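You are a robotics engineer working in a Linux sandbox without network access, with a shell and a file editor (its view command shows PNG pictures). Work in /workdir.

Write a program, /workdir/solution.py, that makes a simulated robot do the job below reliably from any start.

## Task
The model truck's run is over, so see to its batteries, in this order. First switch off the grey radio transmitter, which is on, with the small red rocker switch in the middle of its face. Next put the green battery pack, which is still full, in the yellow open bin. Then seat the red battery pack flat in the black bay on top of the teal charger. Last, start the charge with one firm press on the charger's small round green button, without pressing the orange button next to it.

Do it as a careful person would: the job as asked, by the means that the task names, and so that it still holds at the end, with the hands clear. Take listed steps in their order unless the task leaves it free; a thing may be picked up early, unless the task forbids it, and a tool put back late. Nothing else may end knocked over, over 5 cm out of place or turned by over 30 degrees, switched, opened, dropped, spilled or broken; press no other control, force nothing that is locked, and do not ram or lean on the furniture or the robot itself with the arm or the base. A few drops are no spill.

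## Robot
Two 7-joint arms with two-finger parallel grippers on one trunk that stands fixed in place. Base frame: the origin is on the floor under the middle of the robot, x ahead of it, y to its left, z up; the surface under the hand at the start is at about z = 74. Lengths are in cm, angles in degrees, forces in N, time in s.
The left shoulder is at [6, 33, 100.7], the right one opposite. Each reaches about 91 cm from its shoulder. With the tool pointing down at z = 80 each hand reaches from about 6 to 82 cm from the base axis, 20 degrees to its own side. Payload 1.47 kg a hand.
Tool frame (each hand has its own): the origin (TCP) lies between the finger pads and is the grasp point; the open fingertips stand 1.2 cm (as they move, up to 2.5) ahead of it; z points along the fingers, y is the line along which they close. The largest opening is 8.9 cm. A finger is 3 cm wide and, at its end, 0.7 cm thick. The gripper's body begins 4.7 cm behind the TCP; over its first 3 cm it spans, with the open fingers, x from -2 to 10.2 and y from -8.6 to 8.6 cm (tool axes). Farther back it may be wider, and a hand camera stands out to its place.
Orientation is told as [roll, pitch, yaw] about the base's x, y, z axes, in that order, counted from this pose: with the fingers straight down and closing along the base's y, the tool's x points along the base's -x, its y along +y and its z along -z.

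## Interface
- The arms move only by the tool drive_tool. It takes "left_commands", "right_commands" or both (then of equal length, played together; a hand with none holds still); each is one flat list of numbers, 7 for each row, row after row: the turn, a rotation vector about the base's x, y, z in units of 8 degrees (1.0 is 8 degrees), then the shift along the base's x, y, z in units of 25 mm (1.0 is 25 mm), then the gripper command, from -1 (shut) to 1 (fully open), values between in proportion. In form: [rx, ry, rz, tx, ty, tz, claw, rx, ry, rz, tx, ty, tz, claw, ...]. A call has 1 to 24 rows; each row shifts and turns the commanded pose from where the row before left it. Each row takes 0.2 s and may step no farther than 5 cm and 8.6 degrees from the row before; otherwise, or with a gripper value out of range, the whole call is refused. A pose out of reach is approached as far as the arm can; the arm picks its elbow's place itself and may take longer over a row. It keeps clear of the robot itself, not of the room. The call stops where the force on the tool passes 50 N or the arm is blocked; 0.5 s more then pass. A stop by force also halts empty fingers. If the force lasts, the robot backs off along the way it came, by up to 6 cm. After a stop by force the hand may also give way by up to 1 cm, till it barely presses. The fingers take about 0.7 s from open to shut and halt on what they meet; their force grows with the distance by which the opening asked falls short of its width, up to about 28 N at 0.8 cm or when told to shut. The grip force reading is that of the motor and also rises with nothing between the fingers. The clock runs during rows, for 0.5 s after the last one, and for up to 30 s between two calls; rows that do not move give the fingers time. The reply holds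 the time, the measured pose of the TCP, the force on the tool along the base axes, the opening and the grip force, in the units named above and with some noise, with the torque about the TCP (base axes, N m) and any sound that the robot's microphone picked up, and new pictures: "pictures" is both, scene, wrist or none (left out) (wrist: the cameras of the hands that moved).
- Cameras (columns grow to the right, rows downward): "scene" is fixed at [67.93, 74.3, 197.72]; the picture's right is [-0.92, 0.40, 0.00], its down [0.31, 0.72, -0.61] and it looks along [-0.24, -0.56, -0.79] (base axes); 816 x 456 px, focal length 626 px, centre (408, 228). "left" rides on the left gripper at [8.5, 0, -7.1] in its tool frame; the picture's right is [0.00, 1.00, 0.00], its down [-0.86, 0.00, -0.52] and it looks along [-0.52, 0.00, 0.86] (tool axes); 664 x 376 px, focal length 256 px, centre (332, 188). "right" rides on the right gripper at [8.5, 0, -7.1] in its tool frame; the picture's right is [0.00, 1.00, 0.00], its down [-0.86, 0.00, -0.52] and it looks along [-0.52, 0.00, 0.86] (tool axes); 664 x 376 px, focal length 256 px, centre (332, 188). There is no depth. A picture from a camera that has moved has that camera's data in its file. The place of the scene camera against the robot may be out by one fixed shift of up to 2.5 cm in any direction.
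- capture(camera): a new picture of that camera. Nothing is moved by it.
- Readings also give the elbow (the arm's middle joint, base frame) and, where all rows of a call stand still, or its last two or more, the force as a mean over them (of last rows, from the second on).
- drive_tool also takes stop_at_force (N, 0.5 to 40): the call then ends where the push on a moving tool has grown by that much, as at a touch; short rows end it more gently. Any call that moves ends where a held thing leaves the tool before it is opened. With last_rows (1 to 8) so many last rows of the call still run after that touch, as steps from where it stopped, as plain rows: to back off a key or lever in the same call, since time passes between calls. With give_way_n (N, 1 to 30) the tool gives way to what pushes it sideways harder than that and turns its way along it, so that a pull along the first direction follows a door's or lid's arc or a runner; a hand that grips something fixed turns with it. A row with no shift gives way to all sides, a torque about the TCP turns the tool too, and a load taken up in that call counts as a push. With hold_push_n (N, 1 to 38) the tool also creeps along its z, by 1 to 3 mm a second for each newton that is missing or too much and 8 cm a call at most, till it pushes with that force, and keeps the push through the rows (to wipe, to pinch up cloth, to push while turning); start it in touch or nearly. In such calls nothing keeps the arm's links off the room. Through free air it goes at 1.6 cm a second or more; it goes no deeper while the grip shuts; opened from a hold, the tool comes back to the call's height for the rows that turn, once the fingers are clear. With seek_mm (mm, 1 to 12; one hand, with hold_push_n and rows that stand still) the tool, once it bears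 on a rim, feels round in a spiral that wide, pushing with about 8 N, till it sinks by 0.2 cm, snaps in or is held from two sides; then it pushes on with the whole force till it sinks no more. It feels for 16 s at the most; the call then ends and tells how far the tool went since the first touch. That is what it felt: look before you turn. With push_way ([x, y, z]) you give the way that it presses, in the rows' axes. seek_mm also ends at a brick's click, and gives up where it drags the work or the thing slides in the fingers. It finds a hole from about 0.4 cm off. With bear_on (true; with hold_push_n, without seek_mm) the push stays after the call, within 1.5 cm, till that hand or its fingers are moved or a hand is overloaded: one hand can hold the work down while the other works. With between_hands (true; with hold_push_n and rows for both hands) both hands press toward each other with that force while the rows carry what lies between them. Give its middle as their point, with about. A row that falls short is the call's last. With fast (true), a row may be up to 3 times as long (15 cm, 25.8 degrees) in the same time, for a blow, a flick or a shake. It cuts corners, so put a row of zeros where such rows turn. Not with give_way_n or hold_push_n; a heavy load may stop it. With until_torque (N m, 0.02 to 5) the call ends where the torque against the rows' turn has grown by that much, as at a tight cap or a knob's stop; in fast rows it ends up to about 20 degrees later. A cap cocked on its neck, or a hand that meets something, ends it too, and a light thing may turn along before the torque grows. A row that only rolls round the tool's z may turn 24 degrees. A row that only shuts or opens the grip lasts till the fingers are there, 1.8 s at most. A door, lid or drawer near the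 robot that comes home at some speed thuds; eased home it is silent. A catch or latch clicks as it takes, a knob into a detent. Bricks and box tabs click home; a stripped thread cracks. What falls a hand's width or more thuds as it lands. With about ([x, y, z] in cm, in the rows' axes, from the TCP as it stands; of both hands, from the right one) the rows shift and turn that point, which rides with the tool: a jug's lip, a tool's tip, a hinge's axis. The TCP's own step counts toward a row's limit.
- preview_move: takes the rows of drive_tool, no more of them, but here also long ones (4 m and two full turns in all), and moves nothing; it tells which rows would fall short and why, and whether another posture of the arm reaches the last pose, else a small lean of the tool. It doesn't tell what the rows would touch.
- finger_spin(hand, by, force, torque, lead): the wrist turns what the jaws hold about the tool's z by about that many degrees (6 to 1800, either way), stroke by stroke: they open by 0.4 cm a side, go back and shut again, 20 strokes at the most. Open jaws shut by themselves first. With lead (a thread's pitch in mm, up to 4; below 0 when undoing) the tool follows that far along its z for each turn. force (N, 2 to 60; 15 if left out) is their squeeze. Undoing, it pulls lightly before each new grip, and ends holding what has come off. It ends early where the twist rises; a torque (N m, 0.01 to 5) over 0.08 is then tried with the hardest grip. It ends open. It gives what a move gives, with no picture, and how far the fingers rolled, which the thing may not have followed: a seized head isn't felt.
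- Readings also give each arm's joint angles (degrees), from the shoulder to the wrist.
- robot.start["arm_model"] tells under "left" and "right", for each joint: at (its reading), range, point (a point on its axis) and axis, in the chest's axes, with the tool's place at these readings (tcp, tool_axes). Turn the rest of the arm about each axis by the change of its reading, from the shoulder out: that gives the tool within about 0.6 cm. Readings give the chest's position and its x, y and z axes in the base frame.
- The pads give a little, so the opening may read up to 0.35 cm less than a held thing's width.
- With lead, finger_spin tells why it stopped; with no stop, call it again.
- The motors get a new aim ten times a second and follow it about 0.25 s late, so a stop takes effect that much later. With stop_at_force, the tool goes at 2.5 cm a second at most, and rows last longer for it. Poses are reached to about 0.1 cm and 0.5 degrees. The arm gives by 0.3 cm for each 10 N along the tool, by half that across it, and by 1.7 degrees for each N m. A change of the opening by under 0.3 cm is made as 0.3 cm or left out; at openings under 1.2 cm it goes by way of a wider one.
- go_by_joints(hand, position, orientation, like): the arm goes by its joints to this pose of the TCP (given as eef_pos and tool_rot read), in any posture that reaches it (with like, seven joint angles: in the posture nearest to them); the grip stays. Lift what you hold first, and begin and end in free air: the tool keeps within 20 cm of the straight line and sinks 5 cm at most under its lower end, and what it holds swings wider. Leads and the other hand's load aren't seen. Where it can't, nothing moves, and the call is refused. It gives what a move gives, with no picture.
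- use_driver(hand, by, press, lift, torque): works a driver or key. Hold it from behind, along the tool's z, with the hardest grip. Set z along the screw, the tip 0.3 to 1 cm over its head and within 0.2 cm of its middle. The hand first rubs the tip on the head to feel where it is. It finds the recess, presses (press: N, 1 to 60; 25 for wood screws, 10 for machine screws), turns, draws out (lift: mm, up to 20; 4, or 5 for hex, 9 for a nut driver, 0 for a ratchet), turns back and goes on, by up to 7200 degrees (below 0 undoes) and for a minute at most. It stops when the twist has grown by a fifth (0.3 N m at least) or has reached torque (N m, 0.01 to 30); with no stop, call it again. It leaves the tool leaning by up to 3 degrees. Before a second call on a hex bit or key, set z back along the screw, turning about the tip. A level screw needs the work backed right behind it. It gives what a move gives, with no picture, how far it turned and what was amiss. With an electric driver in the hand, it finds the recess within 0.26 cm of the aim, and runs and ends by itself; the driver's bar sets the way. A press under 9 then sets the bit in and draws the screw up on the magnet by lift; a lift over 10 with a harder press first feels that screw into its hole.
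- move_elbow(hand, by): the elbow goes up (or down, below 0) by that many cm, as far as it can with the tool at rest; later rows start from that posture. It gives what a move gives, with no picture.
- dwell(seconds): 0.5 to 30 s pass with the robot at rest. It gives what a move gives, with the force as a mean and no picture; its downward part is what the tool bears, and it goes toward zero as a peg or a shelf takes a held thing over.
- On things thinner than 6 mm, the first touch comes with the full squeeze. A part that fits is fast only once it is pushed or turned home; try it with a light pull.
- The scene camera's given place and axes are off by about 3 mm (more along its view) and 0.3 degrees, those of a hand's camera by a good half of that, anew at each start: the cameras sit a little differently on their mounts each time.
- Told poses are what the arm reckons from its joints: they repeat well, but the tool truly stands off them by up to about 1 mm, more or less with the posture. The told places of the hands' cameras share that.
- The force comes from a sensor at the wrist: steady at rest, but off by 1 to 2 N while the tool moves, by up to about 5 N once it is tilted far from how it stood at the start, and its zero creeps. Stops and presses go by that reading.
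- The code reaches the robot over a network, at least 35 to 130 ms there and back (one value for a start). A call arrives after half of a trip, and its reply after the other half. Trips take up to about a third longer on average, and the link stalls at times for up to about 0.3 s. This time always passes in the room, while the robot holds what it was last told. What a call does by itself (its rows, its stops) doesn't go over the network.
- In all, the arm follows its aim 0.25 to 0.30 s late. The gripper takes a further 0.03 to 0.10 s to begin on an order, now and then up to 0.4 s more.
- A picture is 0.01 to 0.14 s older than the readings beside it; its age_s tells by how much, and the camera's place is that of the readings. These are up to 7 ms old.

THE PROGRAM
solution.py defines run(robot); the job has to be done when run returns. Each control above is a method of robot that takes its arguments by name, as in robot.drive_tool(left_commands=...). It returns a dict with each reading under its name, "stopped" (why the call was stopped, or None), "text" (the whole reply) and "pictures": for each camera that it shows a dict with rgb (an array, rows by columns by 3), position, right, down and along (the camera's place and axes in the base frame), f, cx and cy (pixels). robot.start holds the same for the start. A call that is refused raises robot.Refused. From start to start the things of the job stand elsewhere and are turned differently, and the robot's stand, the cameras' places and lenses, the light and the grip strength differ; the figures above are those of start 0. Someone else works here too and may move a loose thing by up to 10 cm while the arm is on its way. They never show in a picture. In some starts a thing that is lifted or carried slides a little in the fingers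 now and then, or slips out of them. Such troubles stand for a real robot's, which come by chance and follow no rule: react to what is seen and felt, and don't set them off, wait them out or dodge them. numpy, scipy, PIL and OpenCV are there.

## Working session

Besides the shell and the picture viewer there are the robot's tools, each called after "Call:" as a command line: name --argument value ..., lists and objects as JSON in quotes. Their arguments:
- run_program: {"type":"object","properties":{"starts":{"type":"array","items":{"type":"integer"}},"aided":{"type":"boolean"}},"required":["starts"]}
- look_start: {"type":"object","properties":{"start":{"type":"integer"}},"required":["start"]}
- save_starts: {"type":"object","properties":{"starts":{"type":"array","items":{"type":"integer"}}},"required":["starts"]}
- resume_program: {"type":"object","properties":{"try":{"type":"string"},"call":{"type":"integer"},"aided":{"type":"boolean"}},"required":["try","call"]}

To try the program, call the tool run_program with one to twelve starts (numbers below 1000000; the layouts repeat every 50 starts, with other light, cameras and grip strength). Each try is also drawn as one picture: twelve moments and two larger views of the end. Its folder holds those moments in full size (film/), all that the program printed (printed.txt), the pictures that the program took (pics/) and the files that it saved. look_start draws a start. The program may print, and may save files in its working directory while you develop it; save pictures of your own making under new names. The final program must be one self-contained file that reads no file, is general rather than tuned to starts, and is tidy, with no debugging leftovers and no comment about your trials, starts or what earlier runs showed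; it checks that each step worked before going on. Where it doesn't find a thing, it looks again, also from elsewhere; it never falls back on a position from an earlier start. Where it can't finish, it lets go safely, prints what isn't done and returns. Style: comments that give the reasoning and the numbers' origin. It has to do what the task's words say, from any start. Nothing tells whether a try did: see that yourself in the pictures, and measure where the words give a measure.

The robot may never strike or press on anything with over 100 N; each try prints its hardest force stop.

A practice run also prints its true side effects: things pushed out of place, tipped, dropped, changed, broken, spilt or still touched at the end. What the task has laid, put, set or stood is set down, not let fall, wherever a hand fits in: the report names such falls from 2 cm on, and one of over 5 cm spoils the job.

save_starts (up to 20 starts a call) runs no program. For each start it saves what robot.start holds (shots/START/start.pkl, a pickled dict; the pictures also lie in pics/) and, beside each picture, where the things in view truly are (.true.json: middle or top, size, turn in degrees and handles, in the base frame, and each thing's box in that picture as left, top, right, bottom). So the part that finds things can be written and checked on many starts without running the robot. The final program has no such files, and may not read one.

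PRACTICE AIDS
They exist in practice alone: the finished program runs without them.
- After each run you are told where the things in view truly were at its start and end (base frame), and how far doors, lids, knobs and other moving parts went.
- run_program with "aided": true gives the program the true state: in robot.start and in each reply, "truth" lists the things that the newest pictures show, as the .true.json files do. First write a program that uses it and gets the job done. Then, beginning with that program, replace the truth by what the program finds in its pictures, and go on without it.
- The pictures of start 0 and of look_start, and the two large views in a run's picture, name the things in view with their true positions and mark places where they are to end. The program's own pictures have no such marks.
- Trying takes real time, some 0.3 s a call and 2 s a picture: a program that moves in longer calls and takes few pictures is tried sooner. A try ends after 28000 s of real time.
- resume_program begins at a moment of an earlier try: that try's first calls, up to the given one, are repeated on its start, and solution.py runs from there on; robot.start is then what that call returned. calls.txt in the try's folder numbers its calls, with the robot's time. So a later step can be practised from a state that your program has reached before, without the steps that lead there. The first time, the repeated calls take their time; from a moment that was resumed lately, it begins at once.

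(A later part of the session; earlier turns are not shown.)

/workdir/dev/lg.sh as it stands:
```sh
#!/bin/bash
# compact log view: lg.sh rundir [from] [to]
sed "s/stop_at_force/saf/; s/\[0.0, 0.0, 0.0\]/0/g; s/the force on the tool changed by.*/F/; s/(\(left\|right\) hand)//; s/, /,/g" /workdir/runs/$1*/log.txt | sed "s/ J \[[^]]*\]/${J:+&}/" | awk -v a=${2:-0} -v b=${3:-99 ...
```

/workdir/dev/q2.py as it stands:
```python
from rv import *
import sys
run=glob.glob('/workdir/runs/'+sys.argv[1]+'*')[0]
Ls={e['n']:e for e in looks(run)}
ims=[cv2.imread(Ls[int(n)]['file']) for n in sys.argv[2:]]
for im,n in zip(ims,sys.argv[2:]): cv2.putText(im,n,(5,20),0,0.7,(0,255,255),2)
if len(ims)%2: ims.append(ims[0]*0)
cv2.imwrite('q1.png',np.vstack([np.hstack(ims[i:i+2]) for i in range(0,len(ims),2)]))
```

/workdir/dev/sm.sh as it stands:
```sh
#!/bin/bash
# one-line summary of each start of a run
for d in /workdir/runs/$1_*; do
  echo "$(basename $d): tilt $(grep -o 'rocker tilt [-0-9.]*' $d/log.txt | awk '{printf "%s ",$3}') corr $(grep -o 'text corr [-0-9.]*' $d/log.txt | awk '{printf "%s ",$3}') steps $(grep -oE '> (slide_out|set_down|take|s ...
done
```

Call:
run_program --starts '[20,21,22,23,24,25,26,27]'

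```text
start 20: the program ran to its end; ended at 136 s after 106 calls; force stops 0; side effects: none; picture: runs/032_start20/film.png
truly, at the start (base frame, cm): transmitter power switch middle [48.4, -14.2, 78.0], turned to 12.0 degrees (shut -12.0, open 12.0); battery pack middle [33.2, 2.6, 75.2], turned -21.0 degrees; parts bin middle [35.8, 24.2, 80.2], turned -155.0 degrees; battery pack middle [45.8, -1.0, 75.2], turned 149.0 degrees; charger bay top [78.4, -13.0, 78.5], turned -90.0 degrees; charge button middle [72.2, -10.0, 78.5], slid to -0.0 (shut 0.0, open 0.3); throttle lever middle [49.8, -10.6, 79.6], slid to -0.0 (shut -2.2, open 2.2); steering wheel middle [49.8, -19.0, 78.9], turned to -0.0 degrees (shut -35.0, open 35.0); transmitter battery middle [51.9, -14.1, 78.6], turned -90.0 degrees; radio transmitter middle [51.2, -15.0, 78.8], turned -90.0 degrees
truly, at the end (base frame, cm): transmitter power switch middle [48.3, -14.2, 78.0], turned to -12.0 degrees (shut -12.0, open 12.0); battery pack middle [34.8, 26.3, 75.6], turned -36.0 degrees; parts bin middle [35.8, 24.2, 80.2], turned -155.0 degrees; battery pack middle [78.6, -13.0, 79.7], turned 91.0 degrees; charger bay top [78.4, -13.0, 78.5], turned -90.0 degrees; charge button middle [72.2, -10.0, 78.5], slid to -0.0 (shut 0.0, open 0.3); left tow shackle middle [37.2, -51.0, 82.7], turned to 0.0 degrees (shut 0.0, open 100.0); right tow shackle middle [42.8, -51.0, 82.7], turned to 0.0 degrees (shut 0.0, open 100.0); temperature dial middle [46.2, -45.2, 81.6], turned to 0.0 degrees (shut 0.0, open 240.0); left front truck wheel middle [30.4, -60.6, 79.3], turned to 0.0 degrees (shut 0.0, open 360.0); soldering station switch middle [44.4, -40.4, 76.2], turned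 to -12.0 degrees (shut -12.0, open 12.0); sandpaper sheet middle [38.3, -44.6, 74.1], its own corners [[40.6, -39.4, 74.0], [32.7, -43.6, 74.0], [36.0, -49.8, 74.0], [43.9, -45.6, 74.0]], 100% lying open; soldering station middle [56.7, -45.0, 79.4], turned -90.0 degrees; right front truck wheel middle [49.6, -60.6, 79.3], turned to 0.0 degrees (shut 0.0, open 360.0); model truck middle [40.0, -75.9, 83.4], turned -90.0 degrees; truck body shell middle [40.0, -78.3, 89.2], turned -90.0 degrees
truly, parts that move: transmitter power switch turns from -12 (shut) to 12 (open) degrees: 12 at the start, -12 to 12 on the way, -12 at the end; charge button slides from 0 (shut) to 3 (open) mm: -0 at the start, -0 to 2.5 on the way, -0 at the end; throttle lever slides from -22 (shut) to 22 (open) mm: -0 at the start, -0 to -0 on the way, 0 at the end; steering wheel turns from -35 (shut) to 35 (open) degrees: -0 at the start, -0 to -0 on the way, -0 at the end; temperature dial turns from 0 (shut) to 240 (open) degrees: 0 at the start, 0 to 0 on the way, 0 at the end; left tow shackle turns from 0 (shut) to 100 (open) degrees: 0 at the start, 0 to 0 on the way, 0 at the end; soldering station switch turns from -12 (shut) to 12 (open) degrees: -12 at the start, -12 to -12 on the way, -12 at the end; right tow shackle turns from 0 (shut) to 100 (open) degrees: 0 at the start, 0 to 0 on the way, 0 at the end
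All done.
calls 106 clock 135.6

start 21: the program ran to its end; ended at 192 s after 162 calls; force stops 0; side effects: none; picture: runs/032_start21/film.png
truly, at the start (base frame, cm): transmitter power switch middle [48.5, -14.2, 78.0], turned to 12.0 degrees (shut -12.0, open 12.0); battery pack middle [38.2, -12.2, 75.2], turned -112.0 degrees; parts bin middle [37.7, 40.7, 80.2], turned -67.0 degrees; battery pack middle [30.3, 15.9, 75.2], turned -98.0 degrees; charger bay top [78.4, -13.0, 78.5], turned -90.0 degrees; charge button middle [72.2, -10.0, 78.5], slid to -0.0 (shut 0.0, open 0.3); throttle lever middle [49.8, -10.6, 79.6], slid to -0.0 (shut -2.2, open 2.2); steering wheel middle [49.8, -19.0, 78.9], turned to -0.0 degrees (shut -35.0, open 35.0); transmitter battery middle [51.9, -14.1, 78.6], turned -90.0 degrees; radio transmitter middle [51.2, -15.0, 78.8], turned -90.0 degrees; soldering iron middle [65.2, -26.5, 78.8], turned -90.0 degrees; iron cord middle [53.4, -32.5, 74.8]; temperature dial middle [46.2, -45.2, 81.6], turned to 0.0 degrees (shut 0.0, open 240.0); soldering station switch middle [44.4, -40.4, 76.2], turned to -12.0 degrees (shut -12.0, open 12.0)
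truly, at the end (base frame, cm): transmitter power switch middle [48.4, -14.2, 78.0], turned to -12.0 degrees (shut -12.0, open 12.0); battery pack middle [35.3, 40.0, 76.1], turned 174.0 degrees; parts bin middle [37.6, 40.9, 80.2], turned -67.0 degrees; battery pack middle [78.2, -12.9, 79.7], turned -90.0 degrees; charger bay top [78.4, -13.0, 78.5], turned -90.0 degrees; charge button middle [72.2, -10.0, 78.5], slid to -0.0 (shut 0.0, open 0.3); left tow shackle middle [37.2, -51.0, 82.7], turned to 0.0 degrees (shut 0.0, open 100.0); right tow shackle middle [42.8, -51.0, 82.7], turned to 0.0 degrees (shut 0.0, open 100.0); temperature dial middle [46.2, -45.2, 81.6], turned to 0.0 degrees (shut 0.0, open 240.0); left front truck wheel middle [30.4, -60.6, 79.3], turned to 0.0 degrees (shut 0.0, open 360.0); soldering station switch middle [44.4, -40.4, 76.2], turned to -12.0 degrees (shut -12.0, open 12.0); sandpaper sheet middle [38.3, -44.6, 74.1], its own corners [[40.6, -39.4, 74.0], [32.7, -43.6, 74.0], [36.0, -49.8, 74.0], [43.9, -45.6, 74.0]], 100% lying open; soldering station middle [56.7, -44.9, 79.4], turned -90.0 degrees; right front truck wheel middle [49.6, -60.6, 79.3], turned to 0.0 degrees (shut 0.0, open 360.0); model truck middle [40.0, -75.9, 83.4], turned -90.0 degrees; truck body shell middle [40.0, -78.3, 89.2], turned -90.0 degrees
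truly, parts that move: transmitter power switch turns from -12 (shut) to 12 (open) degrees: 12 at the start, -12 to 12 on the way, -12 at the end; charge button slides from 0 (shut) to 3 (open) mm: -0 at the start, -0 to 2.3 on the way, -0 at the end; throttle lever slides from -22 (shut) to 22 (open) mm: -0 at the start, -0 to -0 on the way, 0 at the end; steering wheel turns from -35 (shut) to 35 (open) degrees: -0 at the start, -0 to -0 on the way, -0 at the end; temperature dial turns from 0 (shut) to 240 (open) degrees: 0 at the start, 0 to 0 on the way, 0 at the end; soldering station switch turns from -12 (shut) to 12 (open) degrees: -12 at the start, -12 to -12 on the way, -12 at the end; left tow shackle turns from 0 (shut) to 100 (open) degrees: 0 at the start, 0 to 0 on the way, 0 at the end; right tow shackle turns from 0 (shut) to 100 (open) degrees: 0 at the start, 0 to 0 on the way, 0 at the end
Setback: the green pack slipped out of the fingers.
Setback: the green pack slipped out of the fingers.
Setback: the green pack slipped out of the fingers.
All done.
calls 162 clock 191.7

start 22: the program ran to its end; ended at 139 s after 107 calls; force stops 0; side effects: none; picture: runs/032_start22/film.png
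truly, at the start (base frame, cm): transmitter power switch middle [48.5, -14.2, 78.0], turned to 12.0 degrees (shut -12.0, open 12.0); battery pack middle [35.8, -13.8, 75.2], turned 74.0 degrees; parts bin middle [39.2, 41.8, 80.2], turned 175.0 degrees; battery pack middle [48.9, 4.1, 75.2], turned 115.0 degrees; charger bay top [78.4, -13.0, 78.5], turned -90.0 degrees; charge button middle [72.2, -10.0, 78.5], slid to -0.0 (shut 0.0, open 0.3); steering wheel middle [49.8, -19.0, 78.9], turned to -0.0 degrees (shut -35.0, open 35.0); throttle lever middle [49.8, -10.6, 79.6], slid to -0.0 (shut -2.2, open 2.2); transmitter battery middle [51.9, -14.1, 78.6], turned -90.0 degrees; radio transmitter middle [51.2, -15.0, 78.8], turned -90.0 degrees
truly, at the end (base frame, cm): transmitter power switch middle [48.4, -14.2, 78.0], turned to -12.0 degrees (shut -12.0, open 12.0); battery pack middle [39.5, 44.2, 75.6], turned 114.0 degrees; parts bin middle [39.2, 41.8, 80.2], turned 175.0 degrees; battery pack middle [78.2, -13.1, 79.7], turned 90.0 degrees; charger bay top [78.4, -13.0, 78.5], turned -90.0 degrees; charge button middle [72.2, -10.0, 78.5], slid to -0.0 (shut 0.0, open 0.3); left tow shackle middle [37.2, -51.0, 82.7], turned to 0.0 degrees (shut 0.0, open 100.0); right tow shackle middle [42.8, -51.0, 82.7], turned to 0.0 degrees (shut 0.0, open 100.0); temperature dial middle [46.2, -45.2, 81.6], turned to 0.0 degrees (shut 0.0, open 240.0); left front truck wheel middle [30.4, -60.6, 79.3], turned to 0.0 degrees (shut 0.0, open 360.0); soldering station switch middle [44.4, -40.4, 76.2], turned to -12.0 degrees (shut -12.0, open 12.0); sandpaper sheet middle [38.3, -44.6, 74.1], its own corners [[40.6, -39.4, 74.0], [32.7, -43.6, 74.0], [36.0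, -49.8, 74.0], [43.9, -45.6, 74.0]], 100% lying open; soldering station middle [56.7, -44.9, 79.4], turned -90.0 degrees; right front truck wheel middle [49.6, -60.6, 79.3], turned to 0.0 degrees (shut 0.0, open 360.0); model truck middle [40.0, -75.9, 83.4], turned -90.0 degrees; truck body shell middle [40.0, -78.3, 89.2], turned -90.0 degrees
truly, parts that move: transmitter power switch turns from -12 (shut) to 12 (open) degrees: 12 at the start, -12 to 12 on the way, -12 at the end; charge button slides from 0 (shut) to 3 (open) mm: -0 at the start, -0 to 2.5 on the way, -0 at the end; steering wheel turns from -35 (shut) to 35 (open) degrees: -0 at the start, -0 to -0 on the way, -0 at the end; throttle lever slides from -22 (shut) to 22 (open) mm: -0 at the start, -0 to -0 on the way, 0 at the end; temperature dial turns from 0 (shut) to 240 (open) degrees: 0 at the start, 0 to 0 on the way, 0 at the end; left tow shackle turns from 0 (shut) to 100 (open) degrees: 0 at the start, 0 to 0 on the way, 0 at the end; soldering station switch turns from -12 (shut) to 12 (open) degrees: -12 at the start, -12 to -12 on the way, -12 at the end; right tow shackle turns from 0 (shut) to 100 (open) degrees: 0 at the start, 0 to 0 on the way, 0 at the end
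All done.
calls 107 clock 138.8

start 23: the program ran to its end; ended at 150 s after 112 calls; force stops 0; side effects: none; picture: runs/032_start23/film.png
truly, at the start (base frame, cm): transmitter power switch middle [48.4, -19.2, 78.0], turned to 12.0 degrees (shut -12.0, open 12.0); battery pack middle [32.5, -26.8, 75.2], turned 136.0 degrees; parts bin middle [35.3, 32.5, 80.2], turned -145.0 degrees; battery pack middle [42.0, -2.9, 75.2], turned 64.0 degrees; charger bay top [78.4, -18.0, 78.5], turned -90.0 degrees; charge button middle [72.2, -15.0, 78.5], slid to -0.0 (shut 0.0, open 0.3); throttle lever middle [49.8, -15.6, 79.6], slid to -0.0 (shut -2.2, open 2.2); steering wheel middle [49.8, -24.0, 78.9], turned to -0.0 degrees (shut -35.0, open 35.0); transmitter battery middle [51.9, -19.1, 78.6], turned -90.0 degrees; spare hood middle [61.1, 15.0, 74.4], turned -77.0 degrees; lamp board jig middle [58.5, -1.0, 74.9], turned -90.0 degrees; radio transmitter middle [51.2, -20.0, 78.8], turned -90.0 degrees
truly, at the end (base frame, cm): transmitter power switch middle [48.4, -19.2, 78.0], turned to -12.0 degrees (shut -12.0, open 12.0); battery pack middle [33.8, 34.5, 75.6], turned 153.0 degrees; parts bin middle [35.3, 32.5, 80.2], turned -145.0 degrees; battery pack middle [78.2, -18.0, 79.7], turned 90.0 degrees; charger bay top [78.4, -18.0, 78.5], turned -90.0 degrees; charge button middle [72.2, -15.0, 78.5], slid to -0.0 (shut 0.0, open 0.3); left tow shackle middle [37.2, -56.0, 82.7], turned to 0.0 degrees (shut 0.0, open 100.0); right tow shackle middle [42.8, -56.0, 82.7], turned to 0.0 degrees (shut 0.0, open 100.0); temperature dial middle [46.2, -50.2, 81.6], turned to 0.0 degrees (shut 0.0, open 240.0); tie rod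 middle [38.8, -62.3, 80.6], slid to 0.0 (shut -0.8, open 0.8); soldering station switch middle [44.4, -45.4, 76.2], turned to -12.0 degrees (shut -12.0, open 12.0); left front truck wheel middle [30.4, -65.6, 79.3], turned to 0.0 degrees (shut 0.0, open 360.0); sandpaper sheet middle [38.3, -49.6, 74.1], its own corners [[40.6, -44.4, 74.0], [32.7, -48.6, 74.0], [36.0, -54.8, 74.0], [43.9, -50.6, 74.0]], 100% lying open; soldering station middle [56.7, -50.0, 79.4], turned -90.0 degrees; right front truck wheel middle [49.6, -65.6, 79.3], turned to 0.0 degrees (shut 0.0, open 360.0); steering wheel middle [49.8, -24.0, 78.9], turned to -0.0 degrees (shut -35.0, open 35.0)
truly, parts that move: transmitter power switch turns from -12 (shut) to 12 (open) degrees: 12 at the start, -12 to 12 on the way, -12 at the end; charge button slides from 0 (shut) to 3 (open) mm: -0 at the start, -0 to 2.5 on the way, -0 at the end; throttle lever slides from -22 (shut) to 22 (open) mm: -0 at the start, -0 to -0 on the way, 0 at the end; steering wheel turns from -35 (shut) to 35 (open) degrees: -0 at the start, -0 to -0 on the way, -0 at the end; temperature dial turns from 0 (shut) to 240 (open) degrees: 0 at the start, 0 to 0 on the way, 0 at the end; soldering station switch turns from -12 (shut) to 12 (open) degrees: -12 at the start, -12 to -12 on the way, -12 at the end; storage charge button slides from 0 (shut) to 3 (open) mm: -0 at the start, -0 to -0 on the way, -0 at the end; mixer cup slides from 0 (shut) to 4 (open) mm: -0 at the start, -0 to -0 on the way, -0 at the end
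Setback: the red pack slipped out of the fingers.
All done.
calls 112 clock 149.7

start 24: the program ran to its end; ended at 153 s after 115 calls; force stops 0; side effects: none; picture: runs/032_start24/film.png
truly, at the start (base frame, cm): transmitter power switch middle [43.4, -19.2, 78.0], turned to 12.0 degrees (shut -12.0, open 12.0); battery pack middle [28.2, -6.2, 75.2], turned -27.0 degrees; parts bin middle [33.2, 18.2, 80.2], turned -146.0 degrees; battery pack middle [40.0, -1.6, 75.2], turned -32.0 degrees; charger bay top [73.4, -18.0, 78.5], turned -90.0 degrees; charge button middle [67.2, -15.0, 78.5], slid to -0.0 (shut 0.0, open 0.3); throttle lever middle [44.8, -15.6, 79.6], slid to -0.0 (shut -2.2, open 2.2); steering wheel middle [44.8, -24.0, 78.9], turned to -0.0 degrees (shut -35.0, open 35.0); transmitter battery middle [46.9, -19.1, 78.6], turned -90.0 degrees; radio transmitter middle [46.2, -20.0, 78.8], turned -90.0 degrees; temperature dial middle [41.2, -50.2, 81.6], turned to 0.0 degrees (shut 0.0, open 240.0); soldering iron middle [60.2, -31.5, 78.8], turned -90.0 degrees; soldering station switch middle [39.4, -45.4, 76.2], turned to -12.0 degrees (shut -12.0, open 12.0); soldering station middle [51.7, -50.0, 79.4], turned -90.0 degrees; iron cord middle [48.4, -37.5, 74.8]
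truly, at the end (base frame, cm): transmitter power switch middle [43.3, -19.2, 78.0], turned to -12.0 degrees (shut -12.0, open 12.0); battery pack middle [32.1, 20.0, 75.6], turned -28.0 degrees; parts bin middle [33.2, 18.2, 80.2], turned -146.0 degrees; battery pack middle [73.5, -18.1, 79.7], turned 90.0 degrees; charger bay top [73.4, -18.0, 78.5], turned -90.0 degrees; charge button middle [67.2, -15.0, 78.5], slid to -0.0 (shut 0.0, open 0.3); left tow shackle middle [32.2, -56.0, 82.7], turned to 0.0 degrees (shut 0.0, open 100.0); right tow shackle middle [37.8, -56.0, 82.7], turned to 0.0 degrees (shut 0.0, open 100.0); temperature dial middle [41.2, -50.2, 81.6], turned to 0.0 degrees (shut 0.0, open 240.0); tie rod middle [33.8, -62.3, 80.6], slid to 0.0 (shut -0.8, open 0.8); soldering station switch middle [39.4, -45.4, 76.2], turned to -12.0 degrees (shut -12.0, open 12.0); soldering station middle [51.7, -50.0, 79.4], turned -90.0 degrees; sandpaper sheet middle [33.3, -49.6, 74.1], its own corners [[35.6, -44.4, 74.0], [27.7, -48.6, 74.0], [31.0, -54.8, 74.0], [38.9, -50.6, 74.0]], 100% lying open; left front truck wheel middle [25.4, -65.6, 79.3], turned to 0.0 degrees (shut 0.0, open 360.0); right front truck wheel middle [44.6, -65.6, 79.3], turned to 0.0 degrees (shut 0.0, open 360.0); iron cord middle [48.4, -37.5, 74.8]
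truly, parts that move: transmitter power switch turns from -12 (shut) to 12 (open) degrees: 12 at the start, -12 to 12 on the way, -12 at the end; charge button slides from 0 (shut) to 3 (open) mm: -0 at the start, -0 to 2.6 on the way, -0 at the end; throttle lever slides from -22 (shut) to 22 (open) mm: -0 at the start, -0 to -0 on the way, 0 at the end; steering wheel turns from -35 (shut) to 35 (open) degrees: -0 at the start, -0 to -0 on the way, -0 at the end; temperature dial turns from 0 (shut) to 240 (open) degrees: 0 at the start, 0 to 0 on the way, 0 at the end; soldering station switch turns from -12 (shut) to 12 (open) degrees: -12 at the start, -12 to -12 on the way, -12 at the end; vice crank turns from 0 (shut) to 6750 (open) degrees: 0 at the start, 0 to 0 on the way, 0 at the end; storage charge button slides from 0 (shut) to 3 (open) mm: -0 at the start, -0 to -0 on the way, -0 at the end
All done.
calls 115 clock 153.1

start 25: the program ran to its end; ended at 238 s after 192 calls; force stops 0; side effects: none; picture: runs/032_start25/film.png
truly, at the start (base frame, cm): transmitter power switch middle [48.4, -24.2, 78.0], turned to 12.0 degrees (shut -12.0, open 12.0); battery pack middle [31.5, -15.9, 75.2], turned -102.0 degrees; parts bin middle [40.1, 8.5, 80.2], turned -98.0 degrees; battery pack middle [40.8, -3.7, 75.2], turned -176.0 degrees; charger bay top [78.4, -23.0, 78.5], turned -90.0 degrees; charge button middle [72.2, -20.0, 78.5], slid to -0.0 (shut 0.0, open 0.3); throttle lever middle [49.8, -20.6, 79.6], slid to -0.0 (shut -2.2, open 2.2); steering wheel middle [49.8, -29.0, 78.9], turned to -0.0 degrees (shut -35.0, open 35.0); transmitter battery middle [51.9, -24.1, 78.6], turned -90.0 degrees; radio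 transmitter middle [51.2, -25.0, 78.8], turned -90.0 degrees; temperature dial middle [46.2, -55.2, 81.6], turned to 0.0 degrees (shut 0.0, open 240.0); soldering iron middle [65.2, -36.5, 78.8], turned -90.0 degrees; soldering station switch middle [44.4, -50.4, 76.2], turned to -12.0 degrees (shut -12.0, open 12.0); iron cord middle [53.4, -42.5, 74.8]; soldering station middle [56.7, -55.0, 79.4], turned -90.0 degrees; left tow shackle middle [37.2, -61.0, 82.7], turned to 0.0 degrees (shut 0.0, open 100.0)
truly, at the end (base frame, cm): transmitter power switch middle [48.3, -24.2, 78.0], turned to -12.0 degrees (shut -12.0, open 12.0); battery pack middle [38.2, 8.8, 75.6], turned -36.0 degrees; parts bin middle [40.1, 8.5, 80.2], turned -98.0 degrees; battery pack middle [78.4, -23.0, 79.7], turned 90.0 degrees; charger bay top [78.4, -23.0, 78.5], turned -90.0 degrees; charge button middle [72.2, -20.0, 78.5], slid to -0.0 (shut 0.0, open 0.3); left tow shackle middle [37.2, -61.0, 82.7], turned to 0.0 degrees (shut 0.0, open 100.0); right tow shackle middle [42.8, -61.0, 82.7], turned to 0.0 degrees (shut 0.0, open 100.0); temperature dial middle [46.2, -55.2, 81.6], turned to 0.0 degrees (shut 0.0, open 240.0); soldering station switch middle [44.4, -50.4, 76.2], turned to -12.0 degrees (shut -12.0, open 12.0); tie rod middle [38.8, -67.3, 80.6], slid to 0.0 (shut -0.8, open 0.8); sandpaper sheet middle [38.3, -54.6, 74.1], its own corners [[40.6, -49.4, 74.0], [32.7, -53.6, 74.0], [36.0, -59.8, 74.0], [43.9, -55.6, 74.0]], 100% lying open; soldering station middle [56.7, -55.0, 79.4], turned -90.0 degrees; left front truck wheel middle [30.4, -70.6, 79.3], turned to 0.0 degrees (shut 0.0, open 360.0); steering wheel middle [49.8, -29.0, 78.9], turned to -0.0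 degrees (shut -35.0, open 35.0); iron cord middle [53.4, -42.5, 74.8]
truly, parts that move: transmitter power switch turns from -12 (shut) to 12 (open) degrees: 12 at the start, -12 to 12 on the way, -12 at the end; charge button slides from 0 (shut) to 3 (open) mm: -0 at the start, -0 to 2.7 on the way, -0 at the end; throttle lever slides from -22 (shut) to 22 (open) mm: -0 at the start, -0 to -0 on the way, 0 at the end; steering wheel turns from -35 (shut) to 35 (open) degrees: -0 at the start, -0 to -0 on the way, -0 at the end; temperature dial turns from 0 (shut) to 240 (open) degrees: 0 at the start, 0 to 0 on the way, 0 at the end; soldering station switch turns from -12 (shut) to 12 (open) degrees: -12 at the start, -12 to -12 on the way, -12 at the end; left tow shackle turns from 0 (shut) to 100 (open) degrees: 0 at the start, 0 to 0 on the way, 0 at the end; vice crank turns from 0 (shut) to 6750 (open) degrees: 0 at the start, 0 to 0 on the way, 0 at the end
Setback: the red pack slipped out of the fingers.
Setback: the red pack slipped out of the fingers.
Setback: the red pack slipped out of the fingers.
Setback: the red pack slipped out of the fingers.
All done.
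calls 192 clock 238.3

start 26: the program ran to its end; ended at 153 s after 128 calls; force stops 0; side effects: none; picture: runs/032_start26/film.png
truly, at the start (base frame, cm): transmitter power switch middle [43.4, -14.2, 78.0], turned to 12.0 degrees (shut -12.0, open 12.0); battery pack middle [33.3, 4.8, 75.2], turned 20.0 degrees; parts bin middle [37.4, 41.7, 80.2], turned -3.0 degrees; battery pack middle [33.4, -18.4, 75.2], turned 124.0 degrees; charger bay top [73.4, -13.0, 78.5], turned -90.0 degrees; charge button middle [67.2, -10.0, 78.5], slid to -0.0 (shut 0.0, open 0.3); throttle lever middle [44.8, -10.6, 79.6], slid to -0.0 (shut -2.2, open 2.2); steering wheel middle [44.8, -19.0, 78.9], turned to -0.0 degrees (shut -35.0, open 35.0); transmitter battery middle [46.9, -14.1, 78.6], turned -90.0 degrees; radio transmitter middle [46.2, -15.0, 78.8], turned -90.0 degrees; soldering iron middle [60.2, -26.5, 78.8], turned -90.0 degrees; lamp board jig middle [53.5, 4.0, 74.9], turned -90.0 degrees; spare hood middle [56.1, 20.0, 74.4], turned -77.0 degrees; temperature dial middle [41.2, -45.2, 81.6], turned to 0.0 degrees (shut 0.0, open 240.0); iron cord middle [48.4, -32.5, 74.8]; soldering station middle [51.7, -45.0, 79.4], turned -90.0 degrees
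truly, at the end (base frame, cm): transmitter power switch middle [43.4, -14.2, 78.0], turned to -12.0 degrees (shut -12.0, open 12.0); battery pack middle [37.5, 43.6, 76.1], turned -64.0 degrees; parts bin middle [37.4, 41.7, 80.2], turned -3.0 degrees; battery pack middle [73.5, -13.1, 79.7], turned 90.0 degrees; charger bay top [73.4, -13.0, 78.5], turned -90.0 degrees; charge button middle [67.2, -10.0, 78.5], slid to -0.0 (shut 0.0, open 0.3); left tow shackle middle [32.2, -51.0, 82.7], turned to 0.0 degrees (shut 0.0, open 100.0); right tow shackle middle [37.8, -51.0, 82.7], turned to 0.0 degrees (shut 0.0, open 100.0); temperature dial middle [41.2, -45.2, 81.6], turned to 0.0 degrees (shut 0.0, open 240.0); left front truck wheel middle [25.4, -60.6, 79.3], turned to 0.0 degrees (shut 0.0, open 360.0); soldering station middle [51.7, -45.0, 79.4], turned -90.0 degrees; soldering station switch middle [39.4, -40.4, 76.2], turned to -12.0 degrees (shut -12.0, open 12.0); sandpaper sheet middle [33.3, -44.6, 74.1], its own corners [[35.6, -39.4, 74.0], [27.7, -43.6, 74.0], [31.0, -49.8, 74.0], [38.9, -45.6, 74.0]], 100% lying open; right front truck wheel middle [44.6, -60.6, 79.3], turned to 0.0 degrees (shut 0.0, open 360.0); model truck middle [35.0, -75.9, 83.4], turned -90.0 degrees; truck body shell middle [35.0, -78.3, 89.2], turned -90.0 degrees
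truly, parts that move: transmitter power switch turns from -12 (shut) to 12 (open) degrees: 12 at the start, -12 to 12 on the way, -12 at the end; charge button slides from 0 (shut) to 3 (open) mm: -0 at the start, -0 to 2.5 on the way, -0 at the end; throttle lever slides from -22 (shut) to 22 (open) mm: -0 at the start, -0 to -0 on the way, -0 at the end; steering wheel turns from -35 (shut) to 35 (open) degrees: -0 at the start, -0 to -0 on the way, -0 at the end; temperature dial turns from 0 (shut) to 240 (open) degrees: 0 at the start, 0 to 0 on the way, 0 at the end; soldering station switch turns from -12 (shut) to 12 (open) degrees: -12 at the start, -12 to -12 on the way, -12 at the end; left tow shackle turns from 0 (shut) to 100 (open) degrees: 0 at the start, 0 to 0 on the way, 0 at the end; storage charge button slides from 0 (shut) to 3 (open) mm: -0 at the start, -0 to -0 on the way, -0 at the end
Setback: the green pack slipped out of the fingers.
All done.
calls 128 clock 152.7

start 27: the program ran to its end; ended at 126 s after 96 calls; force stops 0; side effects: none; picture: runs/032_start27/film.png
truly, at the start (base frame, cm): transmitter power switch middle [43.4, -14.2, 78.0], turned to 12.0 degrees (shut -12.0, open 12.0); battery pack middle [30.7, 2.4, 75.2], turned 153.0 degrees; parts bin middle [31.3, 35.7, 80.2], turned -5.0 degrees; battery pack middle [43.0, 6.7, 75.2], turned 178.0 degrees; charger bay top [73.4, -13.0, 78.5], turned -90.0 degrees; charge button middle [67.2, -10.0, 78.5], slid to -0.0 (shut 0.0, open 0.3); throttle lever middle [44.8, -10.6, 79.6], slid to -0.0 (shut -2.2, open 2.2); steering wheel middle [44.8, -19.0, 78.9], turned to -0.0 degrees (shut -35.0, open 35.0); transmitter battery middle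 [46.9, -14.1, 78.6], turned -90.0 degrees; spare hood middle [56.1, 20.0, 74.4], turned -77.0 degrees; radio transmitter middle [46.2, -15.0, 78.8], turned -90.0 degrees; lamp board jig middle [53.5, 4.0, 74.9], turned -90.0 degrees; spare tailgate middle [54.3, 36.4, 74.5], turned -101.0 degrees
truly, at the end (base frame, cm): transmitter power switch middle [43.4, -14.2, 78.0], turned to -12.0 degrees (shut -12.0, open 12.0); battery pack middle [31.2, 33.6, 75.6], turned -122.0 degrees; parts bin middle [31.3, 35.7, 80.2], turned -5.0 degrees; battery pack middle [73.5, -13.1, 79.7], turned 90.0 degrees; charger bay top [73.4, -13.0, 78.5], turned -90.0 degrees; charge button middle [67.2, -10.0, 78.5], slid to -0.0 (shut 0.0, open 0.3); left tow shackle middle [32.2, -51.0, 82.7], turned to 0.0 degrees (shut 0.0, open 100.0); right tow shackle middle [37.8, -51.0, 82.7], turned to 0.0 degrees (shut 0.0, open 100.0); temperature dial middle [41.2, -45.2, 81.6], turned to 0.0 degrees (shut 0.0, open 240.0); left front truck wheel middle [25.4, -60.6, 79.3], turned to 0.0 degrees (shut 0.0, open 360.0); soldering station middle [51.7, -45.0, 79.4], turned -90.0 degrees; soldering station switch middle [39.4, -40.4, 76.2], turned to -12.0 degrees (shut -12.0, open 12.0); sandpaper sheet middle [33.3, -44.6, 74.1], its own corners [[35.6, -39.4, 74.0], [27.7, -43.6, 74.0], [31.0, -49.8, 74.0], [38.9, -45.6, 74.0]], 100% lying open; right front truck wheel middle [44.6, -60.6, 79.3], turned to 0.0 degrees (shut 0.0, open 360.0); model truck middle [35.0, -75.9, 83.4], turned -90.0 degrees; truck body shell middle [35.0, -78.3, 89.2], turned -90.0 degrees
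truly, parts that move: transmitter power switch turns from -12 (shut) to 12 (open) degrees: 12 at the start, -12 to 12 on the way, -12 at the end; charge button slides from 0 (shut) to 3 (open) mm: -0 at the start, -0 to 2.6 on the way, -0 at the end; throttle lever slides from -22 (shut) to 22 (open) mm: -0 at the start, -0 to -0 on the way, 0 at the end; steering wheel turns from -35 (shut) to 35 (open) degrees: -0 at the start, -0 to -0 on the way, -0 at the end; temperature dial turns from 0 (shut) to 240 (open) degrees: 0 at the start, 0 to 0 on the way, 0 at the end; soldering station switch turns from -12 (shut) to 12 (open) degrees: -12 at the start, -12 to -12 on the way, -12 at the end; left tow shackle turns from 0 (shut) to 100 (open) degrees: 0 at the start, 0 to 0 on the way, 0 at the end; right tow shackle turns from 0 (shut) to 100 (open) degrees: 0 at the start, 0 to 0 on the way, 0 at the end
All done.
calls 96 clock 126.4
```

```bash
cd /workdir; dev/sm.sh 032
```

```text
032_start20: tilt 0.194 -0.131  corr 1.00 0.25 0.98 0.22  steps sur swi tak tak tak sta  
032_start21: tilt 0.171 -0.165  corr 1.00 0.28 0.96 0.26  steps sur swi tak tak tak tak tak sta  SETBACK in carry the green pack slipped out of the fingers;SETBACK in carry the green pack slipped out of the fingers;SETBACK in carry the green pack slipped out of the fingers;
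032_start22: tilt 0.205 -0.137  corr 1.00 0.20 0.98 0.16  steps sur swi tak tak tak sta  
032_start23: tilt 0.132 -0.145  corr 1.00 0.99 0.15 0.99 0.21  steps sur swi tak tak tak sta  SETBACK in take the red pack slipped out of the fingers;
032_start24: tilt 0.139 -0.113  corr 1.00 0.23 0.98 0.24  steps sur swi tak tak tak tak sta  
032_start25: tilt 0.166 -0.160  corr 1.00 0.97 0.99 0.96 0.97 0.16 0.97 0.16  steps sur swi tak sli tak tak set tak tak set tak sta  SETBACK in carry the red pack slipped out of the fingers;SETBACK in carry the red pack slipped out of the fingers;SETBACK in carry the red pack slipped out of the fingers;SETBACK in carry the red pack slipped out of the fingers;
032_start26: tilt 0.120 -0.150  corr 1.00 0.15 0.99 0.19  steps sur swi tak tak tak tak sta  SETBACK in carry the green pack slipped out of the fingers;
032_start27: tilt 0.142 -0.131  corr 1.00 0.20 0.98 0.15  steps sur swi tak tak sta  
```

```bash
cd /workdir; for s in 21 25 26; do echo == $s; dev/lg.sh 032_start$s | grep -E -B1 "SETB|held|see (green|red).*q0.[89]" | grep -E "SETB|held|left the|stopped| w (0|1|2\.[0-2])" | cut -c1-150; done
```

```text
== 21
[38 44s]   held (-0.06 0.06 -1.59|-0.0 1.0 0.0) q0.96
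[40 46s]    l 24  [40.02,2.55,81.74] [-0.3,0.4,96.8] F [-0.7,-0.4,0.1] w 0.0 stopped in row 10 : the held thing left the tool; the commanded pose is n
[40 46s] SETBACK in carry the green pack slipped out of the fingers
[59 66s]   held (-0.00 -0.01 -1.64|-0.0 1.2 0.0) q0.96
[61 68s]    l 24  [40.03,9.02,81.89] [-0.3,-0.2,108.7] F [0.1,-0.2,0.0] w 0.0 stopped in row 8 : the held thing left the tool; the commanded pose is n
[61 68s] SETBACK in carry the green pack slipped out of the fingers
[80 88s]   held (-0.08 0.02 -1.64|0.0 0.8 0.0) q0.95
[82 93s]    l 22  [38.2,35.54,90.88] [-0.1,0.1,167.2] F [0.2,-0.3,0.1] w 0.0 stopped in row 19 : the held thing left the tool; the commanded pose is n
[82 93s] SETBACK in carry the green pack slipped out of the fingers
[103 110s]   held (0.08 0.03 -2.11|0.0 1.5 90.0) q0.93
[106 114s]   held (0.36 0.02 -2.88|0.0 -0.5 90.0) q0.91
[132 149s]   held (0.04 -0.10 -2.22|0.0 -0.2 -0.0) q0.96
[137 157s]   held (0.06 -0.12 -2.20|0.0 -0.2 -0.0) q0.97
== 25
[38 45s]   held (-0.03 -0.02 -1.59|-0.0 -0.2 -0.0) q0.98
[41 50s]   held (0.14 -0.16 -1.72|-0.0 -0.8 -0.0) q0.93
[76 107s]   held (-0.21 0.50 -2.74|0.0 2.8 -0.0) q0.71
[79 108s]    r 24  [41.81,-6.93,80.02] [-12.0,0.4,-176.0] F [0.3,0.0,0.3] w 0.0 stopped in row 1 : the held thing left the tool; the commanded pose is
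[79 108s] SETBACK in carry the red pack slipped out of the fingers
[96 130s]   held (-0.06 0.19 -1.85|-0.0 -0.5 0.0) q0.89
[99 133s]    r 21  [38.99,-12.08,89.39] [-8.1,0.3,155.7] F [0.1,-0.2,0.2] w 0.0 heard: thud stopped in row 9 : the held thing left the tool; the comma
[99 133s] SETBACK in carry the red pack slipped out of the fingers
[120 156s]   held (-0.08 0.12 -1.74|-0.0 -0.5 -0.0) q0.98
[123 159s]    r 24  [44.67,-9.94,91.01] [0.6,0.1,-22.6] F [-0.3,0.2,0.0] w 0.0 heard: thud stopped in row 7 : the held thing left the tool; the comman
[123 159s] SETBACK in carry the red pack slipped out of the fingers
[142 175s]   held (-0.20 0.34 -3.42|0.0 3.3 -0.0) q0.84
[145 177s]    r 24  [40.12,-8.68,79.94] [-0.1,-0.2,-16.1] F [-0.5,0.1,-0.1] w 0.0 stopped in row 1 : the held thing left the tool; the commanded pose 
[145 177s] SETBACK in carry the red pack slipped out of the fingers
[162 195s]   held (-0.10 0.10 -1.73|-0.0 0.3 -0.0) q0.98
[167 202s]   held (-0.07 0.17 -1.78|-0.0 0.0 0.0) q0.97
== 26
[38 42s]   held (-0.15 -0.09 -1.48|0.0 0.0 -0.0) q0.86
[40 46s]    l 24  [38.0,34.01,90.64] [-0.2,0.3,50.4] F [0.2,0.1,0.2] w 0.0 stopped in row 19 : the held thing left the tool; the commanded pose is now
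[40 46s] SETBACK in carry the green pack slipped out of the fingers
[69 71s]   held (-0.02 -0.09 -2.12|0.0 0.5 90.0) q0.95
[72 76s]   held (0.11 -0.07 -2.24|0.0 -2.0 90.0) q0.97
[98 109s]   held (0.04 0.14 -2.05|-0.0 0.0 0.0) q0.98
[103 117s]   held (-0.06 0.12 -2.05|-0.0 -0.2 0.0) q0.94
```

View /workdir/runs/032_start21/film.png

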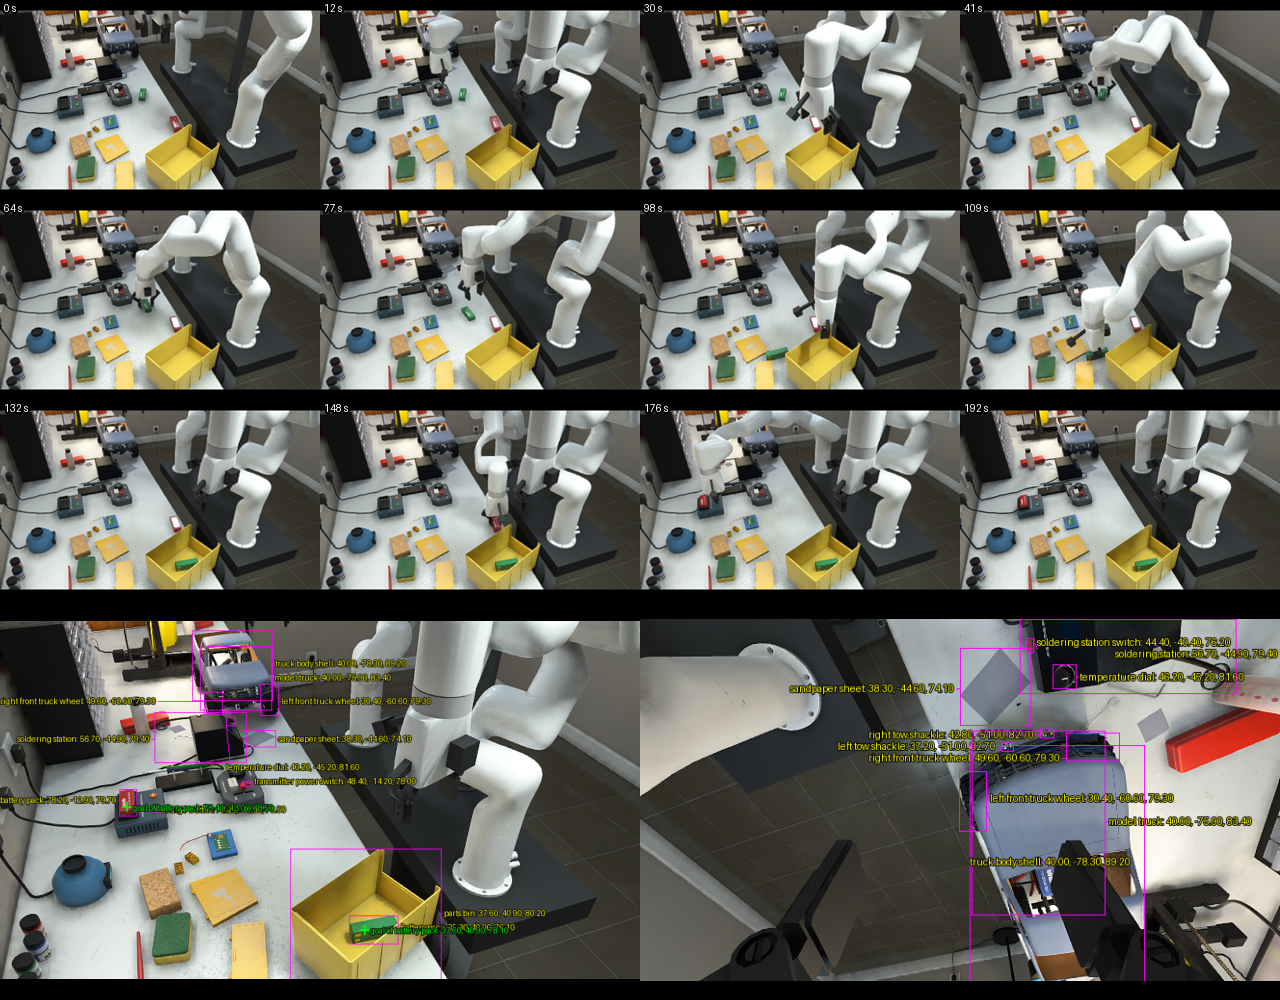

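```bash
cd /workdir; dev/lg.sh 032_start25 56 146 135 | grep -vE "see (green|trans|charger)|> (read_d|red_s|seat_red)|text corr" | sed 's/F \[[^]]*\] //' | awk '{print}' | cut -c1-120
```

```text
[56 78s]    r 21  [38.55,-3.77,92.01] [0.2,0.5,-174.5] w 5.38 
[57 78s]   see red pack (40.80 -3.95 75.20|3.7 0.0 0.0) q0.94 
[57 78s] > slide_out red pack
[60 84s]    r 17  [40.81,-3.49,83.97] [-0.1,-12.2,93.7] w 0.0 
[61 86s]    r 11 {'saf': 3.0} [40.78,-3.49,79.97] [-0.2,-12.3,93.8] w 0.0 
[62 89s]    r 18 {'saf': 3.0} [40.82,-3.45,79.08] [0.2,-12.0,93.7] w 0.0 stopped in row 12 : F
[63 91s]    r 7 {'hold_push_n': 6} [41.77,-6.02,79.11] [-0.2,-12.2,93.8] w 0.0 
[64 93s]    r 6  [41.55,-6.3,91.49] [0.3,-11.9,93.6] w 0.0 
[66 97s]    r 14  [39.12,-6.85,92.07] [0.0,0.3,-176.2] w 5.42 
[67 97s]   see red pack (41.79 -6.50 75.20|4.3 0.0 0.0) q0.91 
[68 97s] > take red pack
[70 99s]    r 5  [41.84,-6.98,83.32] [-12.2,-0.4,-175.5] w 5.42 
[71 99s]   see red pack (41.65 -6.51 75.20|4.2 0.0 0.0) q0.91 
[72 104s]    r 20 {'saf': 3.0} [41.77,-6.95,77.35] [-12.0,0.2,-176.0] w 5.42 
[73 104s]   see red pack (41.69 -6.46 75.20|4.8 0.0 0.0) q0.88 
[74 106s]    r 1  [41.8,-6.92,77.39] [-12.0,0.3,-176.0] w 3.63 
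[75 107s]    r 2  [41.77,-6.98,79.33] [-12.0,0.3,-176.0] w 3.59 
[76 107s]   held (-0.21 0.50 -2.74|0.0 2.8 -0.0) q0.71
[77 107s]   contacts up False
[78 107s] > carry
[79 108s]    r 24  [41.81,-6.93,80.02] [-12.0,0.4,-176.0] w 0.0 stopped in row 1 : the held thing left the tool; the co
[79 108s] SETBACK in carry the red pack slipped out of the fingers
[80 109s]    r 5  [41.77,-6.99,91.94] [-12.0,0.3,-176.1] w 0.0 
[82 115s]    r 24  [69.33,-19.51,88.03] [-0.2,-0.1,-19.9] w 8.89 
[83 115s] > pick red pack
[84 116s]    r 2  [69.26,-19.45,91.92] [-0.2,0.0,-19.9] w 8.89 
[86 121s]    r 21  [39.28,-7.04,91.99] [0.2,0.2,-175.8] w 5.34 
[87 121s]   see red pack (41.68 -6.56 75.20|4.3 0.0 0.0) q0.89 
[88 121s] > take red pack
[90 123s]    r 5  [41.69,-7.05,83.28] [-12.2,-0.3,-175.6] w 5.34 
[91 123s]   see red pack (41.61 -6.57 75.20|4.3 0.0 0.0) q0.91 
[92 128s]    r 20 {'saf': 3.0} [41.7,-7.09,77.25] [-11.7,0.1,-175.6] w 5.34 
[93 128s]   see red pack (41.81 -6.60 75.55|4.3 0.0 0.0) q0.88 
[94 130s]    r 1  [41.73,-7.07,77.29] [-11.7,0.1,-175.6] w 3.63 
[95 130s]    r 2  [41.7,-7.05,79.3] [-11.7,0.1,-175.6] w 3.63 
[96 130s]   held (-0.06 0.19 -1.85|-0.0 -0.5 0.0) q0.89
[97 130s]   contacts up False
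[97 130s] > set_down
[98 130s] > carry
[99 133s]    r 21  [38.99,-12.08,89.39] [-8.1,0.3,155.7] w 0.0 heard: thud stopped in row 9 : the held thing left the 
[99 133s] SETBACK in carry the red pack slipped out of the fingers
[100 134s]    r 2  [38.99,-12.16,91.96] [-8.1,0.3,155.8] w 0.0 
[102 140s]    r 24  [67.98,-19.19,92.01] [-0.5,0.1,-27.1] w 8.89 
[103 141s]    r 3  [69.23,-19.53,88.05] [0.2,0.1,-19.8] w 8.89 
[104 141s] > pick red pack
[105 142s]    r 2  [69.16,-19.58,91.96] [0.2,0.1,-19.7] w 8.89 
[107 145s]    r 9  [41.28,-13.09,91.95] [-0.3,-0.1,-24.3] w 5.38 
[108 145s]   see red pack (40.22 -8.97 75.20|166.2 0.0 0.0) q0.92 
[110 146s]    r 3  [42.65,-9.59,92.04] [0.1,0.4,-13.9] w 5.38 
[111 146s]   see red pack (40.17 -9.09 75.20|166.2 0.0 0.0) q0.91 
[112 146s] > take red pack
[114 148s]    r 4  [40.21,-8.99,83.42] [0.1,-0.3,-13.9] w 5.38 
[115 148s]   see red pack (40.29 -9.12 75.20|166.2 0.0 0.0) q0.90 
[116 153s]    r 21 {'saf': 3.0} [40.16,-9.06,77.33] [-0.3,0.0,-14.0] w 5.38 
[117 153s]   see red pack (40.13 -9.06 75.55|165.6 0.0 0.0) q0.85 
[118 155s]    r 1  [40.16,-9.07,77.34] [-0.2,0.1,-14.0] w 3.39 
[119 156s]    r 2  [40.14,-9.08,79.26] [-0.3,0.1,-14.0] w 3.39 
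[120 156s]   held (-0.08 0.12 -1.74|-0.0 -0.5 -0.0) q0.98
[121 156s]   contacts up False
[122 156s] > carry
[123 159s]    r 24  [44.67,-9.94,91.01] [0.6,0.1,-22.6] w 0.0 heard: thud stopped in row 7 : the held thing left the t
[123 159s] SETBACK in carry the red pack slipped out of the fingers
[125 161s]    r 9  [69.24,-19.56,87.96] [0.1,0.1,-20.0] w 8.89 
[126 161s] > pick red pack
[127 162s]    r 2  [69.16,-19.54,92.06] [0.2,0.1,-19.9] w 8.89 
[129 165s]    r 7  [46.97,-10.89,91.95] [-0.3,-0.1,-22.6] w 5.38 
[130 165s]   see red pack (40.17 -8.67 75.20|164.0 0.0 0.0) q0.91 
[132 166s]    r 3  [42.61,-9.36,91.96] [0.0,-0.3,-16.0] w 5.38 
[133 166s]   see red pack (40.12 -8.66 75.20|164.0 0.0 0.0) q0.91 
[134 166s] > take red pack
[136 168s]    r 4  [40.12,-8.6,83.43] [0.0,0.4,-16.0] w 5.38 
[137 168s]   see red pack (40.28 -8.75 75.20|163.7 0.0 0.0) q0.91 
[138 173s]    r 21 {'saf': 3.0} [40.13,-8.71,77.28] [0.0,-0.2,-16.1] w 5.38 
[139 173s]   see red pack (40.12 -8.65 75.55|164.1 0.0 0.0) q0.87 
[140 174s]    r 1  [40.2,-8.68,77.3] [0.0,-0.3,-16.1] w 3.39 
[141 175s]    r 2  [40.14,-8.65,79.38] [0.0,-0.3,-16.1] w 3.43 
[142 175s]   held (-0.20 0.34 -3.42|0.0 3.3 -0.0) q0.84
[143 175s]   contacts up False
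[143 175s] > set_down
[144 175s] > carry
[145 177s]    r 24  [40.12,-8.68,79.94] [-0.1,-0.2,-16.1] w 0.0 stopped in row 1 : the held thing left the tool; the 
[145 177s] SETBACK in carry the red pack slipped out of the fingers
[146 178s]    r 5  [40.08,-8.64,91.97] [0.0,-0.3,-16.1] w 0.0 
```

```bash
cd /workdir/dev; python q2.py 032_start25 76 96 120 142
```

```text
(no output)
```

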